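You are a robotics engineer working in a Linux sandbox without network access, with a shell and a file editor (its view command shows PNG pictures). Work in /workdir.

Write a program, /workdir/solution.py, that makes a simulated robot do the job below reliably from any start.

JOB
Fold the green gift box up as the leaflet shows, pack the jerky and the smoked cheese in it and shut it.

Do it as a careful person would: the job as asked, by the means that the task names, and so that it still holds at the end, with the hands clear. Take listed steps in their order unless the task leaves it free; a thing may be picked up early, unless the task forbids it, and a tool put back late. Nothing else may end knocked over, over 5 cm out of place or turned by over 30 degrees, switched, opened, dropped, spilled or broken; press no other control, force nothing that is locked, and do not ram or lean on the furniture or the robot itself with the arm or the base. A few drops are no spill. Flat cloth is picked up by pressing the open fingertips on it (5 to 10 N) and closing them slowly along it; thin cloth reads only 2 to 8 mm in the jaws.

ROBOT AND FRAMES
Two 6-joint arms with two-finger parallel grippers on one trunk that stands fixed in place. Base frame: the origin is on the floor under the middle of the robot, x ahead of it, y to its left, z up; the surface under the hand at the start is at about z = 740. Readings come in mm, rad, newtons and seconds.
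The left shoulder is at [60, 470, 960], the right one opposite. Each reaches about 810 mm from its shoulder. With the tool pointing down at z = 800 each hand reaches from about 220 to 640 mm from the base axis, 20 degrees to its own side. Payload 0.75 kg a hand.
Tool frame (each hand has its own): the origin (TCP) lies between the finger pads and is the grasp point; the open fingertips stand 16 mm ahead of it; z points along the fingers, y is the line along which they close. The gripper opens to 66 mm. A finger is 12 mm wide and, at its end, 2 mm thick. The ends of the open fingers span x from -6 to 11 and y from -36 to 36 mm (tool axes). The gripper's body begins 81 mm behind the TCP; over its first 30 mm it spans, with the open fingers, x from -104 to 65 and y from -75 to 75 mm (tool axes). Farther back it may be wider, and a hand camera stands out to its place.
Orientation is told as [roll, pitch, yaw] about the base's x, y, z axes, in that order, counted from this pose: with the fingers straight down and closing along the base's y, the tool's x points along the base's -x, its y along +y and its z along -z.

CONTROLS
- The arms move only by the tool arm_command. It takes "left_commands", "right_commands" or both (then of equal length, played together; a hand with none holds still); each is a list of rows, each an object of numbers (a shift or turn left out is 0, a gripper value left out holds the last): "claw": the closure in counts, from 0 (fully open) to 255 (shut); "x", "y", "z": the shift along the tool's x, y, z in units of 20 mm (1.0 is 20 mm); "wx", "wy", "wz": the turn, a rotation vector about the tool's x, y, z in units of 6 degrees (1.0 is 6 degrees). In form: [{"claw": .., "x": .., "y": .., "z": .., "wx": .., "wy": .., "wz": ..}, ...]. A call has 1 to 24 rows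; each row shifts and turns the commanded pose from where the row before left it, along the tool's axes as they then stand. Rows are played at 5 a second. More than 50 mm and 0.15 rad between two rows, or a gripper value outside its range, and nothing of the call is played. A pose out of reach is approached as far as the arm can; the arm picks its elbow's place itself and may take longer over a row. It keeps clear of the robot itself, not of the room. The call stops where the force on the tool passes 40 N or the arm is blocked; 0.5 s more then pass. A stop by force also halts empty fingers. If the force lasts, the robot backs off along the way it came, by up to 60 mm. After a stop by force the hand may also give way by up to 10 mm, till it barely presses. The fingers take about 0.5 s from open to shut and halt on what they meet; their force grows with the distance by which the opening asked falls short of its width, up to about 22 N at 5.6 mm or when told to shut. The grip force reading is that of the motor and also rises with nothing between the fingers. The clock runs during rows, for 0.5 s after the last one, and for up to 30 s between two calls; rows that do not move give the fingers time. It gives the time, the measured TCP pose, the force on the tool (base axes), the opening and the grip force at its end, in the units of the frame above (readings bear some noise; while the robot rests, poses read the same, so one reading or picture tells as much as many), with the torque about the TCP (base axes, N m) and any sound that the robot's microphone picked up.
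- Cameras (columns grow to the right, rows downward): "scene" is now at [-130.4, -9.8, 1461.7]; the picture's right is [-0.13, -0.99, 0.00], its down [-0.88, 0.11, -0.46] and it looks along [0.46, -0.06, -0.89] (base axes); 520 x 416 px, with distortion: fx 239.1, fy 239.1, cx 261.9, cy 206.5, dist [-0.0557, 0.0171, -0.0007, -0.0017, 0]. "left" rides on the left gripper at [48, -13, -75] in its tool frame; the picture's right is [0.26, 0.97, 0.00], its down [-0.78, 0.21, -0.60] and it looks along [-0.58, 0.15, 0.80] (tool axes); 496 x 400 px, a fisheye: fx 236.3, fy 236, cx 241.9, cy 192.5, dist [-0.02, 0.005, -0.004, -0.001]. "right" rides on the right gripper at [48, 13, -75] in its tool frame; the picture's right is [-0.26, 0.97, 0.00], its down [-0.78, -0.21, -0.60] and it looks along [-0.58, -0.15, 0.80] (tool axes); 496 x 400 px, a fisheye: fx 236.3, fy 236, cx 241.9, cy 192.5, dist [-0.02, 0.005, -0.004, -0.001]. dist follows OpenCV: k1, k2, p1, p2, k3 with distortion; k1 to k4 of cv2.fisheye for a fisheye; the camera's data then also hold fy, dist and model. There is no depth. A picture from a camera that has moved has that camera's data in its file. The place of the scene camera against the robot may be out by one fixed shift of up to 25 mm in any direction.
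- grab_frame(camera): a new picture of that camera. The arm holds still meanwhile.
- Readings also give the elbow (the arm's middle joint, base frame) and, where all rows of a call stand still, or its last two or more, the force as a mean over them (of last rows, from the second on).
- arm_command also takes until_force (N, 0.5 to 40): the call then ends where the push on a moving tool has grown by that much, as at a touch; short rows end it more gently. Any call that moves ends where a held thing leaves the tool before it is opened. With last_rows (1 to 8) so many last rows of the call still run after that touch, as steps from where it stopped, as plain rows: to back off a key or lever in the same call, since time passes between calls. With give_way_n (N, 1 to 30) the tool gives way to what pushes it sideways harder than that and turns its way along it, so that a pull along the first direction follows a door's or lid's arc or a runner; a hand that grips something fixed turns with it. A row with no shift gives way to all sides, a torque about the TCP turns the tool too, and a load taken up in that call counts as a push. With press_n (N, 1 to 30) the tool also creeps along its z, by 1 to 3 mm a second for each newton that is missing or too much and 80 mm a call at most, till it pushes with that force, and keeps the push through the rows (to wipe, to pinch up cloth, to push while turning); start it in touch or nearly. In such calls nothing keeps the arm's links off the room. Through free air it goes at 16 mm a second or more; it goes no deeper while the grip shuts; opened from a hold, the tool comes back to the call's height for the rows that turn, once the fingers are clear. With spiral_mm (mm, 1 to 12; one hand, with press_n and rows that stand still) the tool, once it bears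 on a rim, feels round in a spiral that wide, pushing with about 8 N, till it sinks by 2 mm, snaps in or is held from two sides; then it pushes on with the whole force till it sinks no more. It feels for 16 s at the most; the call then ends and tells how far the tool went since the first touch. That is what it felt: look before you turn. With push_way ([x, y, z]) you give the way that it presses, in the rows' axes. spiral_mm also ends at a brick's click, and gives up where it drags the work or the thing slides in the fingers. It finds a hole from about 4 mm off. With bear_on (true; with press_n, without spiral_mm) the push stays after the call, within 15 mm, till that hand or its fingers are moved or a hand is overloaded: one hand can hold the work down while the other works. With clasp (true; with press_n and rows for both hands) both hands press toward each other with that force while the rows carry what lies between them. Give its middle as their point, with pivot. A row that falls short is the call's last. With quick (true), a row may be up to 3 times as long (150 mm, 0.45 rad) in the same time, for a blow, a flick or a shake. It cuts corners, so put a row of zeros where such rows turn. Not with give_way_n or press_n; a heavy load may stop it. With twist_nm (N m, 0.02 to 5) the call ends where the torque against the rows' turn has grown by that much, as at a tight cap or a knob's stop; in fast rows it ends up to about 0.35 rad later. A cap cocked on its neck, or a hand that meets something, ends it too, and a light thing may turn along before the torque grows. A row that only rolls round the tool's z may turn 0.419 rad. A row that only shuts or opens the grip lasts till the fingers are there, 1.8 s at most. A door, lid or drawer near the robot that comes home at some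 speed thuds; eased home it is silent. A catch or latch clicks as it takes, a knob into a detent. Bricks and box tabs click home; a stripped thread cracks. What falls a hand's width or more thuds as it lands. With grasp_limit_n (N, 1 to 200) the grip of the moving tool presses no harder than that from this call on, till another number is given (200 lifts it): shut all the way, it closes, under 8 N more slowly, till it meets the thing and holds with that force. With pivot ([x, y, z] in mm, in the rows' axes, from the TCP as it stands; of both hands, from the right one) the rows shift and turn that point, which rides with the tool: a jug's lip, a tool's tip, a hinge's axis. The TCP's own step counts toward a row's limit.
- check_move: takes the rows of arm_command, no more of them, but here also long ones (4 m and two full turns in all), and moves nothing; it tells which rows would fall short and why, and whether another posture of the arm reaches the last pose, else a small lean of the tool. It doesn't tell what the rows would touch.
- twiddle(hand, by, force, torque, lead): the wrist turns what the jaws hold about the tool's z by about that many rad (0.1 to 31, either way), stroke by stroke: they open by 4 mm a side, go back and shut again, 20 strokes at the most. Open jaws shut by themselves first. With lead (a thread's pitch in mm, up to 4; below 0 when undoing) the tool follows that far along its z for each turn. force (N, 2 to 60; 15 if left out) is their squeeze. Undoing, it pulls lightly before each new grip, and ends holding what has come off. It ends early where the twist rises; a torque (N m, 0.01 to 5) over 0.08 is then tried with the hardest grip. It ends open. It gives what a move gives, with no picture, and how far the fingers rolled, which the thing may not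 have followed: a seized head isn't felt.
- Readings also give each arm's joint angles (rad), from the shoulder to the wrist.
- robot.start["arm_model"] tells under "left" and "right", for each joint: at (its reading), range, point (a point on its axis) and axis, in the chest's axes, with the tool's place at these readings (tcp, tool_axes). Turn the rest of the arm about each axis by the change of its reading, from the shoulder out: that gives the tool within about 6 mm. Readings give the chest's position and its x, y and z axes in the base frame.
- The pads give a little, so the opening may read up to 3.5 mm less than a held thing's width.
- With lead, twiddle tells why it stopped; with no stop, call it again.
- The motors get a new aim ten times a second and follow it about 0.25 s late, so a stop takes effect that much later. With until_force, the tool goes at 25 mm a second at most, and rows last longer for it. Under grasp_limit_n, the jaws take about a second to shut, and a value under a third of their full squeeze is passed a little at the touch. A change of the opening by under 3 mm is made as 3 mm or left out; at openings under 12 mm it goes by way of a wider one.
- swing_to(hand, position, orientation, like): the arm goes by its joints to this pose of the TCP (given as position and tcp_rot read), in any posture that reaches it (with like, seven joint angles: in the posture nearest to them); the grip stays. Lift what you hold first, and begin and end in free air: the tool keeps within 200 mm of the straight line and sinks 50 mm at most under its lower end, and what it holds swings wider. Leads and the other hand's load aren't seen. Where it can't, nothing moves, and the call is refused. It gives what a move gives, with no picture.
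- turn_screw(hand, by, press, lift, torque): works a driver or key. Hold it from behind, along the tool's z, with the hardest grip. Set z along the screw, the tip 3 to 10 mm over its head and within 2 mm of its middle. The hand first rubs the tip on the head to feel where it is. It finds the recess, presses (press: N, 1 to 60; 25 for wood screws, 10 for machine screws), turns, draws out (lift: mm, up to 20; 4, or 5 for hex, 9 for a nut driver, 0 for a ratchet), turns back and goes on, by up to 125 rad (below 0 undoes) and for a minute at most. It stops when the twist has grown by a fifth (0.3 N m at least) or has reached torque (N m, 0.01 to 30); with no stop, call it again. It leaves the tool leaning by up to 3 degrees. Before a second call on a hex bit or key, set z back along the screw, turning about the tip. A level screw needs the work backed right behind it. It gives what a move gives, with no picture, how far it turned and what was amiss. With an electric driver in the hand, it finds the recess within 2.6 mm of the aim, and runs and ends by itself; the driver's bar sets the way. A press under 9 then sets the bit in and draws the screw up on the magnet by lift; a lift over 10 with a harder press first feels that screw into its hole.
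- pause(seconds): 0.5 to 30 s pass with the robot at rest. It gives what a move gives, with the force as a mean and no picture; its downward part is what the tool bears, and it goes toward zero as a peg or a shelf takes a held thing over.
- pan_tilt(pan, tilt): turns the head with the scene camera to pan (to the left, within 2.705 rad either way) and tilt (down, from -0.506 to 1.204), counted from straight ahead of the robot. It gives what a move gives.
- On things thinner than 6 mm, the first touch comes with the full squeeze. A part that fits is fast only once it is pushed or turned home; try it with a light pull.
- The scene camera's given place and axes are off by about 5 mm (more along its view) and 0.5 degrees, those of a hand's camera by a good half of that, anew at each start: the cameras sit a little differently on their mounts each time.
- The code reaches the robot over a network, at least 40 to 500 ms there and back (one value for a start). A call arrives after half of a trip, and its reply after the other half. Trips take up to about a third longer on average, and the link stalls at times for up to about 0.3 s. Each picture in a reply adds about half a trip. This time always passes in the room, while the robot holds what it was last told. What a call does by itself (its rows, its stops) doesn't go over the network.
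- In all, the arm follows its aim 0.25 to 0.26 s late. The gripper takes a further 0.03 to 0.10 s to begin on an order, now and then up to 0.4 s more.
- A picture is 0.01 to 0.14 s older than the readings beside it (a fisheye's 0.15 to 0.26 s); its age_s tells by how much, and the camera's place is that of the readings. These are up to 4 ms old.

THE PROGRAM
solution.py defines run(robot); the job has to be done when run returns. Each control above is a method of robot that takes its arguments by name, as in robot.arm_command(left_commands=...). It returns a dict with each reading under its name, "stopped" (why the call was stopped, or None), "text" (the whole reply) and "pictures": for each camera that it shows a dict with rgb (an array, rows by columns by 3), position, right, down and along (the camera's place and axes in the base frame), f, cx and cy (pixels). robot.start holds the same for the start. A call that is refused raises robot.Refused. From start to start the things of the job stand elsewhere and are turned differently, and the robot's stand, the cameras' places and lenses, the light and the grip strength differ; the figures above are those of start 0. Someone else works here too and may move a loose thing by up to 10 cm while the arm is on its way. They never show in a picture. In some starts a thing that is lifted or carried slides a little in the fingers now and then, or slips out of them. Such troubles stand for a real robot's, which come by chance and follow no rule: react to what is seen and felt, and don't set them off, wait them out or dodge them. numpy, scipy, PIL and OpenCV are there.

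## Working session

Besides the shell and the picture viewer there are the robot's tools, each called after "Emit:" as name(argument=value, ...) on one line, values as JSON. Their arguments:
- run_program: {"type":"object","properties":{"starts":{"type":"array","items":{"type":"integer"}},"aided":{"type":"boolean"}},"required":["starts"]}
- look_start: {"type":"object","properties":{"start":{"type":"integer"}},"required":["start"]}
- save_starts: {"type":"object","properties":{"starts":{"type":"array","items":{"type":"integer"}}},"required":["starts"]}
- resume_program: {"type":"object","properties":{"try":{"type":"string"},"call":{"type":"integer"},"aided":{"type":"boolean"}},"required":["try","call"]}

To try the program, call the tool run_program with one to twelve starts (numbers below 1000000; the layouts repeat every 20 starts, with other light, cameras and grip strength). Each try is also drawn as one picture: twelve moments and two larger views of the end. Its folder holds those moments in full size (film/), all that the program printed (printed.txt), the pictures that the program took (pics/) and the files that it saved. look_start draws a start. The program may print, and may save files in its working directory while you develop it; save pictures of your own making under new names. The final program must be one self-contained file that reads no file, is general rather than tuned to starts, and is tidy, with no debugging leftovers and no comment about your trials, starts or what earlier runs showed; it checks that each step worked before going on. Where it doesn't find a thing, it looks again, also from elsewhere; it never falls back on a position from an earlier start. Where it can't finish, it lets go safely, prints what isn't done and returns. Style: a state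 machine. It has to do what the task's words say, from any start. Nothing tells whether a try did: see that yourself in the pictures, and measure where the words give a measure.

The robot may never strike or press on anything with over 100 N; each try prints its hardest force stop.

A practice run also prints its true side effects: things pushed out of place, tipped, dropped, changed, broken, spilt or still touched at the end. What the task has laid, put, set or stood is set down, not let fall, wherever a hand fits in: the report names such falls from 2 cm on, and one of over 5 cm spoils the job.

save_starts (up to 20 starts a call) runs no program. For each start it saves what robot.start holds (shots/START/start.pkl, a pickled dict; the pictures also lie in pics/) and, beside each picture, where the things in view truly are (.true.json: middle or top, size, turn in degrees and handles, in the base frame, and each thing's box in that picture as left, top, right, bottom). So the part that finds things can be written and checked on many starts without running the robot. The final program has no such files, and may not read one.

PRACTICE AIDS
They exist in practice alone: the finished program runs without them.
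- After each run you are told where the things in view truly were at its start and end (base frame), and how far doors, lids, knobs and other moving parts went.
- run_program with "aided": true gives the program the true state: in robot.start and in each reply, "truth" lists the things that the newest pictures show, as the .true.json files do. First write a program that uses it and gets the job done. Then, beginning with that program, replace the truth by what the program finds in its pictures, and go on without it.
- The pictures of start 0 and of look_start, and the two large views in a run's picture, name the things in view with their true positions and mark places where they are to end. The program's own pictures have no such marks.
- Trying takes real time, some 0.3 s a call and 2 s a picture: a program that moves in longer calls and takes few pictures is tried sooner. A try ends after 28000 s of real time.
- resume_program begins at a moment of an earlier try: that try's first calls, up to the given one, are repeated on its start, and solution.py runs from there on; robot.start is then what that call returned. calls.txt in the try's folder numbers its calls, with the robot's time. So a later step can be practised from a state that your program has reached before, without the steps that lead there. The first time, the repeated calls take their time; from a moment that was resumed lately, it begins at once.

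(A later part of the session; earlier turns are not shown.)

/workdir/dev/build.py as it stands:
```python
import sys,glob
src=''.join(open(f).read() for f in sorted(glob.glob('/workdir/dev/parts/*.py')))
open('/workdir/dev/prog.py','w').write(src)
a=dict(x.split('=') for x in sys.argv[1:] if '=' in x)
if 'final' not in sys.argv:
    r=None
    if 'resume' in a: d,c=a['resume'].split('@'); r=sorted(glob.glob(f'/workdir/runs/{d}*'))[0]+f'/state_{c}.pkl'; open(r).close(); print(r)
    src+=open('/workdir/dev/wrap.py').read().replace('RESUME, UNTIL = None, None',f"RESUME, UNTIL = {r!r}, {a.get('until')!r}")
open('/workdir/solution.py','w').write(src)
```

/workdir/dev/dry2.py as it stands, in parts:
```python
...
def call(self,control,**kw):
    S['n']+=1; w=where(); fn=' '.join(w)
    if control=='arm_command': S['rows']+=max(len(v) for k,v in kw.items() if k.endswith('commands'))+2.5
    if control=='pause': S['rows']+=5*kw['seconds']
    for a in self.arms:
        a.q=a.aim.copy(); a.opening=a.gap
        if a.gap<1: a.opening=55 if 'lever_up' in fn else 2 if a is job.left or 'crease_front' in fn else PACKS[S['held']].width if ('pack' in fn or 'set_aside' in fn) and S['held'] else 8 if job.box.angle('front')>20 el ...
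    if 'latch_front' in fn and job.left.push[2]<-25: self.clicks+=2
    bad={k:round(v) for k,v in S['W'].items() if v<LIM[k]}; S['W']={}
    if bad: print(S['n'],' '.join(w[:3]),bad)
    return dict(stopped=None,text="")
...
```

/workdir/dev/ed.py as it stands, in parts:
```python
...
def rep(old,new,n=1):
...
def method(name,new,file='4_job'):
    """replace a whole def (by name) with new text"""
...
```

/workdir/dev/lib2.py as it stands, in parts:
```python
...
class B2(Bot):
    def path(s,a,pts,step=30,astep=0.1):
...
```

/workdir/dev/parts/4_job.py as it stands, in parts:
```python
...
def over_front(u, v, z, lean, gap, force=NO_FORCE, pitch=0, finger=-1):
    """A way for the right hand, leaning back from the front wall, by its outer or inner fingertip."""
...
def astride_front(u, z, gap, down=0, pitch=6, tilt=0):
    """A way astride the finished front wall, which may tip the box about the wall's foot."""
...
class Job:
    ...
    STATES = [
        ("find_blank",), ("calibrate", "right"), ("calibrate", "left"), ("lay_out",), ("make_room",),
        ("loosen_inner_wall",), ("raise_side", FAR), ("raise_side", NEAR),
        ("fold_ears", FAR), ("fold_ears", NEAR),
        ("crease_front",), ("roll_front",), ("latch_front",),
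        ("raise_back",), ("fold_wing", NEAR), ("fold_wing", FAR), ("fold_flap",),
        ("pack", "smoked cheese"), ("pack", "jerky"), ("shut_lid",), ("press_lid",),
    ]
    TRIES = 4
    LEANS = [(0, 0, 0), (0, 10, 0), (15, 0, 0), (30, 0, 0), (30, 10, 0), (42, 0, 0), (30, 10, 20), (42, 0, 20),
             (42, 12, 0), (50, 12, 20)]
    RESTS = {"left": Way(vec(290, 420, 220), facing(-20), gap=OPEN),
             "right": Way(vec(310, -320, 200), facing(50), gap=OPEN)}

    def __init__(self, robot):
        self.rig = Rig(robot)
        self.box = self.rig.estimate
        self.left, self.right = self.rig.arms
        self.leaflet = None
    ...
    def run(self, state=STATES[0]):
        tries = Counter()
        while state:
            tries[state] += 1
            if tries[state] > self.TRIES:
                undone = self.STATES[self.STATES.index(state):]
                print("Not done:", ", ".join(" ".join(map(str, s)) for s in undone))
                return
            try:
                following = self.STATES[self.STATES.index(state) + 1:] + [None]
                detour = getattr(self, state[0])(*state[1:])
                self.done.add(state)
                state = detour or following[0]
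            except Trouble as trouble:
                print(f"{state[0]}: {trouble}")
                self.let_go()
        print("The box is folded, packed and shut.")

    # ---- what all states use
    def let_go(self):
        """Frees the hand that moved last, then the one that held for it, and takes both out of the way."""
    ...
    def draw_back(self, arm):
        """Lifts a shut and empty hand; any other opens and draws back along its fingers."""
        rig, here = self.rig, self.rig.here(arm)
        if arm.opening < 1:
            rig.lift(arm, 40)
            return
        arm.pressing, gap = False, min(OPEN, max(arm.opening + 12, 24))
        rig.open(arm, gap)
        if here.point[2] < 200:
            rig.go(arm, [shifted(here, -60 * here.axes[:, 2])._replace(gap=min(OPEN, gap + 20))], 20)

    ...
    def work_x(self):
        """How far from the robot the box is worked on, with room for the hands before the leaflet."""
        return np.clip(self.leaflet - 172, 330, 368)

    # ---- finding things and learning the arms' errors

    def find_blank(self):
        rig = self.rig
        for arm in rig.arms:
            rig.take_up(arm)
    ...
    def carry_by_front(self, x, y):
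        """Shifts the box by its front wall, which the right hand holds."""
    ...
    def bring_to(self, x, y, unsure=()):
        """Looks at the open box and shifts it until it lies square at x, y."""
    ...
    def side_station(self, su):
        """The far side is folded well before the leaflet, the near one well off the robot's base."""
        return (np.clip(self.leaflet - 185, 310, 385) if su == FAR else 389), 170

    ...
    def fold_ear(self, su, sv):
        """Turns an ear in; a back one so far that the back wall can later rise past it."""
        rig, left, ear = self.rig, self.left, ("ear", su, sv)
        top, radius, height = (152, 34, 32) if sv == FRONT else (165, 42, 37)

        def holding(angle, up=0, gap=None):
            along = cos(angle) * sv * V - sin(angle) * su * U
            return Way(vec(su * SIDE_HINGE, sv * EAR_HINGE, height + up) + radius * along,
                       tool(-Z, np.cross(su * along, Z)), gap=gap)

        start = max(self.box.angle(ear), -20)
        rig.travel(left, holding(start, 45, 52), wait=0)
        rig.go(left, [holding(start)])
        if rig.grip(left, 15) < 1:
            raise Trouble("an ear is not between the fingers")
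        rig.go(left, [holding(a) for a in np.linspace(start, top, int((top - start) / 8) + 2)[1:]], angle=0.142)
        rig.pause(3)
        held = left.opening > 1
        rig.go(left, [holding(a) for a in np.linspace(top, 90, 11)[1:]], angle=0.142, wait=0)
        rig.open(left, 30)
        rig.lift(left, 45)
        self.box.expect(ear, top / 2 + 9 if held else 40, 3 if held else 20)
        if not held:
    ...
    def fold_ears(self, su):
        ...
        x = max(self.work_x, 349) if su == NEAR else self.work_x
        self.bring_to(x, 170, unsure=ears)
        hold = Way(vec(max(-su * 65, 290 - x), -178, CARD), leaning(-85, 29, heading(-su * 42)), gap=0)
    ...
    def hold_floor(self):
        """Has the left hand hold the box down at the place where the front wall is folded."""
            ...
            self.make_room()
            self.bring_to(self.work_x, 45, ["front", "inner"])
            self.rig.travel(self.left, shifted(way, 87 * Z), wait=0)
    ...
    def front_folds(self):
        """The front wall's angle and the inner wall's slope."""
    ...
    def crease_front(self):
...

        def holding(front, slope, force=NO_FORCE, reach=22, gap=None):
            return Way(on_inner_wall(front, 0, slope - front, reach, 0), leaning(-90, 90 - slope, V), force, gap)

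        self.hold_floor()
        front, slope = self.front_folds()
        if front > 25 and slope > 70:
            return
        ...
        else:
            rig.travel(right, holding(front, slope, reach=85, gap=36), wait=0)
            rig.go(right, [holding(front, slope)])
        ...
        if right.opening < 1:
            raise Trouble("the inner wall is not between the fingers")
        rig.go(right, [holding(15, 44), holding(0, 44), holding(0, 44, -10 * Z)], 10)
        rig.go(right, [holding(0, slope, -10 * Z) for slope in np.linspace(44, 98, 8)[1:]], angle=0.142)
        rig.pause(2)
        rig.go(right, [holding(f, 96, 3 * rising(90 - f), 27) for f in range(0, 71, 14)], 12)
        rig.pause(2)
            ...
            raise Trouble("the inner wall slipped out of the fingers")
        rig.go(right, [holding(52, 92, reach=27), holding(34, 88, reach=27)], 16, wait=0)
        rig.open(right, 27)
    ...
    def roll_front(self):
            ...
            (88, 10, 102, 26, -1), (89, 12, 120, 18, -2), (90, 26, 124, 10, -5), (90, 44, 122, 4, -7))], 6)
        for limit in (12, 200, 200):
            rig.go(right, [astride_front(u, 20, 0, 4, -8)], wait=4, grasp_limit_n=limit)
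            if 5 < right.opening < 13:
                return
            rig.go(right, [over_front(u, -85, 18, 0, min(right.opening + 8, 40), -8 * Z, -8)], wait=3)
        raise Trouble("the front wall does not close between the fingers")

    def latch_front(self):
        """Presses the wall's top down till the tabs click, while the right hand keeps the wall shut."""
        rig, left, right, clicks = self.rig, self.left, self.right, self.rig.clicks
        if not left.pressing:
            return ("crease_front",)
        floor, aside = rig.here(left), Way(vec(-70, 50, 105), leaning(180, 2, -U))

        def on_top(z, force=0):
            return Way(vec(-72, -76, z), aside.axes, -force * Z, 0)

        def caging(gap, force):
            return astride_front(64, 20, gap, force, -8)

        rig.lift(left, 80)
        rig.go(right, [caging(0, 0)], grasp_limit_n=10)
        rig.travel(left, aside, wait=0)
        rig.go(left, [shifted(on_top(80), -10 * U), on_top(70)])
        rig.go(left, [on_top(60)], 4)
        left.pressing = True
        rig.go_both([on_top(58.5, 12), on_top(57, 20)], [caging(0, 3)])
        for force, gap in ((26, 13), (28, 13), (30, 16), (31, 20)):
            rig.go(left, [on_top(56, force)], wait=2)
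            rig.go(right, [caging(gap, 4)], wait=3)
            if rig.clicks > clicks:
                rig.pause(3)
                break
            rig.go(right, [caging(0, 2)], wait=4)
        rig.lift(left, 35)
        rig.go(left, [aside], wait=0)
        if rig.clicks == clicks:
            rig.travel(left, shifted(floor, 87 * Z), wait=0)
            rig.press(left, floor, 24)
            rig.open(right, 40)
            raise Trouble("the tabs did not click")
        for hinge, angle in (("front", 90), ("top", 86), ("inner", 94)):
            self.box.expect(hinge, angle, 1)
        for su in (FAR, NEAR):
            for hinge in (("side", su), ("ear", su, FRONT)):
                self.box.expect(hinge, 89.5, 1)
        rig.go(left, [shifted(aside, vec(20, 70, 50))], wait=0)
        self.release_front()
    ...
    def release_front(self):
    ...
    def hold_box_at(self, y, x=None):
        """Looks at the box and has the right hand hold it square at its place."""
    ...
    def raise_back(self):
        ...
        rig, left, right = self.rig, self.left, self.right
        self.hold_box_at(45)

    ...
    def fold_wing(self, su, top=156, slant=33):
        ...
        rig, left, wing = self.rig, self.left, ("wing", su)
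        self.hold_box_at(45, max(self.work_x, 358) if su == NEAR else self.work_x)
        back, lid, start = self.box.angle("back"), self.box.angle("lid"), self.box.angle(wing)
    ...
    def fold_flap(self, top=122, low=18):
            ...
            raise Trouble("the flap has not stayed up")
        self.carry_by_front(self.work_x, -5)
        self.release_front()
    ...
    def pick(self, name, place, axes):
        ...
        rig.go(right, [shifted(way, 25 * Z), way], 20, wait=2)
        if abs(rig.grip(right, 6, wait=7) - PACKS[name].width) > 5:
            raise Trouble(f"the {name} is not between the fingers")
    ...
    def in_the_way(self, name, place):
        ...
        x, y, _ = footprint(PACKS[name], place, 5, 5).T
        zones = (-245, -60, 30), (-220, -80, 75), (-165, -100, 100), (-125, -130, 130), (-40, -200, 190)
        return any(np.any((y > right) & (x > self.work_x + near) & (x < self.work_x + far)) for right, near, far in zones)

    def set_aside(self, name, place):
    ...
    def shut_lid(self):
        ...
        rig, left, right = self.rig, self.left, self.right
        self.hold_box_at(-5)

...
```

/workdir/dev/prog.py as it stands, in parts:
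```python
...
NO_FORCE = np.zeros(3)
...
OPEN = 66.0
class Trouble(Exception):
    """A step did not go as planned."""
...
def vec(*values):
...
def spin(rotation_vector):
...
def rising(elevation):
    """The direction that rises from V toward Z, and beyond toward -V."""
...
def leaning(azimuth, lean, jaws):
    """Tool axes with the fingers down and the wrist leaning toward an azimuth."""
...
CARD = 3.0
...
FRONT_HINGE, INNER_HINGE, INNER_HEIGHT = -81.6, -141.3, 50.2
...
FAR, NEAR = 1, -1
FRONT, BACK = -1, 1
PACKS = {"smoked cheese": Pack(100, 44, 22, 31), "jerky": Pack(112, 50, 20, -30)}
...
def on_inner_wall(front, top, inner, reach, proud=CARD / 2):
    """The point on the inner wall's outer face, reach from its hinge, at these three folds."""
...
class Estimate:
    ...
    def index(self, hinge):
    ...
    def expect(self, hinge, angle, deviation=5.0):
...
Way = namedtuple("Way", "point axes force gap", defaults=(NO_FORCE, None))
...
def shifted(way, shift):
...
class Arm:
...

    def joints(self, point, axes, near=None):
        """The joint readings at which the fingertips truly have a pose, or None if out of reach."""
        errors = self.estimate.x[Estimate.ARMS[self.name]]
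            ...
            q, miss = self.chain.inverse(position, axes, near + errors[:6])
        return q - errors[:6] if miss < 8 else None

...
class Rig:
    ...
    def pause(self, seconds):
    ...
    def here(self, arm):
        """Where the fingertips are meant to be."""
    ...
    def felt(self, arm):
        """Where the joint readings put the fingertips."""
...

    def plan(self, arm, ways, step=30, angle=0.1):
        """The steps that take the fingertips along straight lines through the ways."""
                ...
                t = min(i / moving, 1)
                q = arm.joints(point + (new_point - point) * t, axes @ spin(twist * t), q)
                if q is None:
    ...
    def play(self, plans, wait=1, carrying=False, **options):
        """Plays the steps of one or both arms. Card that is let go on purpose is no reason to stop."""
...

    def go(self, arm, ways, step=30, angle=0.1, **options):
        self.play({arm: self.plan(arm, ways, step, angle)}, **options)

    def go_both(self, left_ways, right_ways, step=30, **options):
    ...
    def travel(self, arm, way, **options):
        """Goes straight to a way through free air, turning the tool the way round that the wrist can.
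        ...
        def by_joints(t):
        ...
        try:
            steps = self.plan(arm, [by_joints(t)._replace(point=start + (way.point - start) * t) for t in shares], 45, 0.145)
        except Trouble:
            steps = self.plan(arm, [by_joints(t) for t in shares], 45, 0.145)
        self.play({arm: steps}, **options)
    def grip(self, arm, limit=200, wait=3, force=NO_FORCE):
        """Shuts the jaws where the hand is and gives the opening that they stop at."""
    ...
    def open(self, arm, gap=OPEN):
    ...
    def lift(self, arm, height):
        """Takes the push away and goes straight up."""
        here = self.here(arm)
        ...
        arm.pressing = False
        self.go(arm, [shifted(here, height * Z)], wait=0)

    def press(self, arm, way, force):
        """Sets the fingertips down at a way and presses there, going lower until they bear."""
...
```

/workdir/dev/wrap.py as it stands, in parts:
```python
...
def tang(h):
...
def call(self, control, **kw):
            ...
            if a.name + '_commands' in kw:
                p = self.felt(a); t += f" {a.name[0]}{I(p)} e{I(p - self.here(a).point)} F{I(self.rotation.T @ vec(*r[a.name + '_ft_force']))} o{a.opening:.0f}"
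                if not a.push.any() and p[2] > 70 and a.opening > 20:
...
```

```bash
cd /workdir; python3 - <<'E'
import sys; sys.path.insert(0,'dev')
from ed import *
# best-effort moves
rep('''    def joints(self, point, axes, near=None):
        """The joint readings at which the fingertips truly have a pose, or None if out of reach."""''','''    def joints(self, point, axes, near=None, slack=8):
        """The joint readings at which the fingertips truly have a pose, or None if out of reach."""''')
rep("return q - errors[:6] if miss < 8 else None","return q - errors[:6] if miss < slack else None")
rep("def plan(self, arm, ways, step=30, angle=0.1):","def plan(self, arm, ways, step=30, angle=0.1, slack=12):")
rep("axes @ spin(twist * t), q)","axes @ spin(twist * t), q, slack)")
rep('''    def go(self, arm, ways, step=30, angle=0.1, **options):
        self.play({arm: self.plan(arm, ways, step, angle)}, **options)''','''    def go(self, arm, ways, step=30, angle=0.1, slack=12, **options):
        self.play({arm: self.plan(arm, ways, step, angle, slack)}, **options)''')
rep('''        """Takes the push away and goes straight up."""''','''        """Takes the push away and goes up, as straight as the arm's reach allows."""''')
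rep("self.go(arm, [shifted(here, height * Z)], wait=0)","self.go(arm, [shifted(here, height * Z)], slack=np.inf, wait=0)")
rep("gap=min(OPEN, gap + 20))], 20)","gap=min(OPEN, gap + 20))], 20, slack=np.inf)")
rep("steps = self.plan(arm, [by_joints(t)._replace(point=start + (way.point - start) * t) for t in shares], 45, 0.145)","steps = self.plan(arm, [by_joints(t)._replace(point=start + (way.point - start) * t) for t in shares], 45, 0.145, 8)")
rep("steps = self.plan(arm, [by_joints(t) for t in shares], 45, 0.145)","steps = self.plan(arm, [by_joints(t) for t in shares], 45, 0.145, np.inf)")
rep('''                undone = self.STATES[self.STATES.index(state):]
''','''                self.let_go()
                undone = self.STATES[self.STATES.index(state):]
''')
# stations
rep('''    TRIES = 4
''','''    TRIES = 4
    SIDES_Y, WALLS_Y, PACKING_Y = 170, 35, -5
''')
rep("if su == FAR else 389), 170","if su == FAR else 389), self.SIDES_Y")
rep("self.bring_to(x, 170, unsure=ears)","self.bring_to(x, self.SIDES_Y, unsure=ears)")
rep('self.bring_to(self.work_x, 45, ["front", "inner"])','self.bring_to(self.front_x, self.WALLS_Y, ["front", "inner"])')
rep("self.hold_box_at(45)","self.hold_box_at(self.WALLS_Y)",2)
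rep("self.hold_box_at(45, ","self.hold_box_at(self.WALLS_Y, ")
rep("self.hold_box_at(-5)","self.hold_box_at(self.PACKING_Y)")
rep("self.carry_by_front(self.work_x, -5)","self.carry_by_front(self.work_x, self.PACKING_Y)")
rep('''        return np.clip(self.leaflet - 172, 330, 368)
''','''        return np.clip(self.leaflet - 172, 330, 368)

    @property
    def front_x(self):
        """The same for the front wall, at which both arms are nearly stretched."""
        return min(self.work_x, 340)
''')
rep('''        zones = (-245, -60, 30), (-220, -80, 75), (-165, -100, 100), (-125, -130, 130), (-40, -200, 190)
        return any(np.any((y > right) & (x > self.work_x + near) & (x < self.work_x + far)) for right, near, far in zones)
''','''        front, work = self.front_x, self.work_x
        zones = ((-255, front - 60, front + 30), (-230, front - 80, front + 75), (-175, front - 100, work + 100),
                 (-130, front - 130, work + 130), (-40, 0, work + 190))
        return any(np.any((y > right) & (x > near) & (x < far)) for right, near, far in zones)
''')
rep("start = max(self.box.angle(ear), -20)","start = self.box.angle(ear) if self.box.angle(ear) > 25 else -22")
rep('''        if abs(rig.grip(right, 6, wait=7) - PACKS[name].width) > 5:''','''        if not -5 < rig.grip(right, 6, wait=7) - PACKS[name].width < 10:''')
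# crease with the measured grip
rep('''        def holding(front, slope, force=NO_FORCE, reach=22, gap=None):
            return Way(on_inner_wall(front, 0, slope - front, reach, 0), leaning(-90, 90 - slope, V), force, gap)

        self.hold_floor()
        front, slope = self.front_folds()
''','''        def holding(front, slope, force=NO_FORCE, out=0, gap=None):
            return Way(on_inner_wall(front, 0, slope - front, reach + out, 0), leaning(-90, 90 - slope, V), force, gap)

        self.hold_floor()
        (front, slope), reach = self.front_folds(), 22
''')
rep("holding(front, slope, reach=85, gap=36)","holding(front, slope, out=63, gap=36)")
rep('''            raise Trouble("the inner wall is not between the fingers")
''','''            raise Trouble("the inner wall is not between the fingers")
        hinges = rig.felt(right) + np.arange(50.0)[:, None] * rig.here(right).axes[:, 2] - FRONT_HINGE * V - CARD / 2 * Z
        reach = np.clip(np.count_nonzero(np.hypot(*hinges[:, 1:].T) > 59.5), 18, 40)
''')
rep("holding(f, 96, 3 * rising(90 - f), 27)","holding(f, 96, 3 * rising(90 - f), 5)")
rep("[holding(52, 92, reach=27), holding(34, 88, reach=27)]","[holding(52, 92, out=5), holding(34, 88, out=5)]")
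rep('''        for limit in (12, 200, 200):
            rig.go(right, [astride_front(u, 20, 0, 4, -8)], wait=4, grasp_limit_n=limit)
            if 5 < right.opening < 13:
                return
            rig.go(right, [over_front(u, -85, 18, 0, min(right.opening + 8, 40), -8 * Z, -8)], wait=3)
''','''        for height in (22, 20, 18, 18):
            rig.go(right, [astride_front(u, 20, 0, 4, -8)], wait=4, grasp_limit_n=200)
            if 5 < right.opening < 11:
                return
            rig.go(right, [over_front(u, -85, height, 0, min(right.opening + 8, 40), -7 * Z, -8)], wait=3)
''')
method('latch_front','''
    def latch_front(self):
        """Presses the wall's top down till the tabs click, while the right hand keeps the wall shut.

        That grip is eased until the inner wall slides in it. Tabs that miss their slots are
        relieved and squeezed over them again.
        """
        rig, left, right, clicks = self.rig, self.left, self.right, self.rig.clicks
        if not left.pressing:
            return ("crease_front",)
        floor, aside, height = rig.here(left), Way(vec(-70, 50, 105), leaning(180, 2, -U)), rig.felt(right)[2]

        def on_top(z, force=0):
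            return Way(vec(-72, -76, z), aside.axes, -force * Z, 0)

        def caging(gap, force):
            return astride_front(64, height, gap, force, -8)

        rig.go(right, [caging(0, 8)], wait=0)
        rig.lift(left, 80)
        rig.travel(left, aside, wait=0)
        rig.go(left, [shifted(on_top(80), -10 * U), on_top(70)])
        rig.go(left, [on_top(60)], 4)
        left.pressing = True
        for force in (26, 28, 30):
            rig.go_both([on_top(58.5, 12), on_top(57, 20), on_top(56, force)], [caging(0, 12)])
            for limit in (10, 7, 5, 3):
                if rig.clicks == clicks:
                    rig.go(right, [caging(0, limit + 2)], wait=3, grasp_limit_n=limit)
            rig.go(right, [caging(0, 3), caging(13, 3)], wait=3)
            if rig.clicks > clicks:
                rig.pause(3)
                break
            rig.go(left, [on_top(58.5, 6)])
            rig.go(right, [caging(0, 6)], wait=4, grasp_limit_n=200)
        rig.lift(left, 35)
        rig.go(left, [aside], wait=0)
        if rig.clicks == clicks:
            rig.travel(left, shifted(floor, 87 * Z), wait=0)
            rig.press(left, floor, 24)
            rig.open(right, 40)
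            raise Trouble("the tabs did not click")
        for hinge, angle in (("front", 90), ("top", 86), ("inner", 94)):
            self.box.expect(hinge, angle, 1)
        for su in (FAR, NEAR):
            for hinge in (("side", su), ("ear", su, FRONT)):
                self.box.expect(hinge, 89.5, 1)
        rig.go(left, [shifted(aside, vec(20, 70, 50))], wait=0)
        self.release_front()
''')
rep('''o{a.opening:.0f}"''','''o{a.opening:.0f}" + (f"({a.opening:.1f},{r[a.name + '_grip_force']:.1f}N) FTI={tang('front'):.1f}/{tang('top'):.1f}/{tang('inner'):.1f}" if 'latch' in t and a.name == 'right' and tang('top') else '')''')
E
python3 dev/build.py; (python3 dev/dry2.py 8 640 > /tmp/d3.txt 2>&1 ) & (python3 dev/dry2.py 3 504 > /tmp/d8.txt 2>&1); wait; cat /tmp/d3.txt; echo; cat /tmp/d8.txt
```

```text
   put jerky [ 332. -260.  179.] -> [ 330. -295.  179.]
280 latch_front:1365 {'hands': 10}
   put smoked cheese [ 609. -287.  -98.] -> [ 510. -280.  262.]
   put smoked cheese [ 510. -280.  262.] -> [399.   1. 270.]
   put jerky [ 330. -295.  179.] -> [338.   1. 270.]
The box is folded, packed and shut.
calls 457 seconds 752.3 pictures 64

   put smoked cheese [ 438. -240.  173.] -> [ 465. -235.  173.]
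   put jerky [ 313. -262.  -88.] -> [ 345. -325.  -88.]
208 carry_by_side:1078 bring_to:1097 fold_ears:1237 {'plate': 28}
215 fold_ears:1240 {'plate': 25}
216 fold_ears:1240 {'plate': 25}
217 fold_ears:1240 {'plate': 25}
237 fold_ears:1245 {'plate': 25}
238 fold_ears:1245 {'plate': 28}
244 carry_by_side:1071 bring_to:1097 fold_ears:1237 {'plate': 28}
254 fold_ears:1240 {'leaflet': 5}
255 fold_ears:1240 {'leaflet': 0}
256 fold_ears:1240 {'leaflet': 0}
275 fold_ears:1245 {'leaflet': 0}
290 carry_by_side:1078 bring_to:1097 hold_floor:1255 {'plate': 28}
321 latch_front:1365 {'hands': 10}
359 fold_wing:1466 {'plate': 25}
360 fold_wing:1468 {'plate': 25}
   put smoked cheese [ 465. -235.  173.] -> [363.   1. 270.]
   put jerky [ 345. -325.  -88.] -> [302.   1. 270.]
The box is folded, packed and shut.
calls 491 seconds 801.7 pictures 69
```

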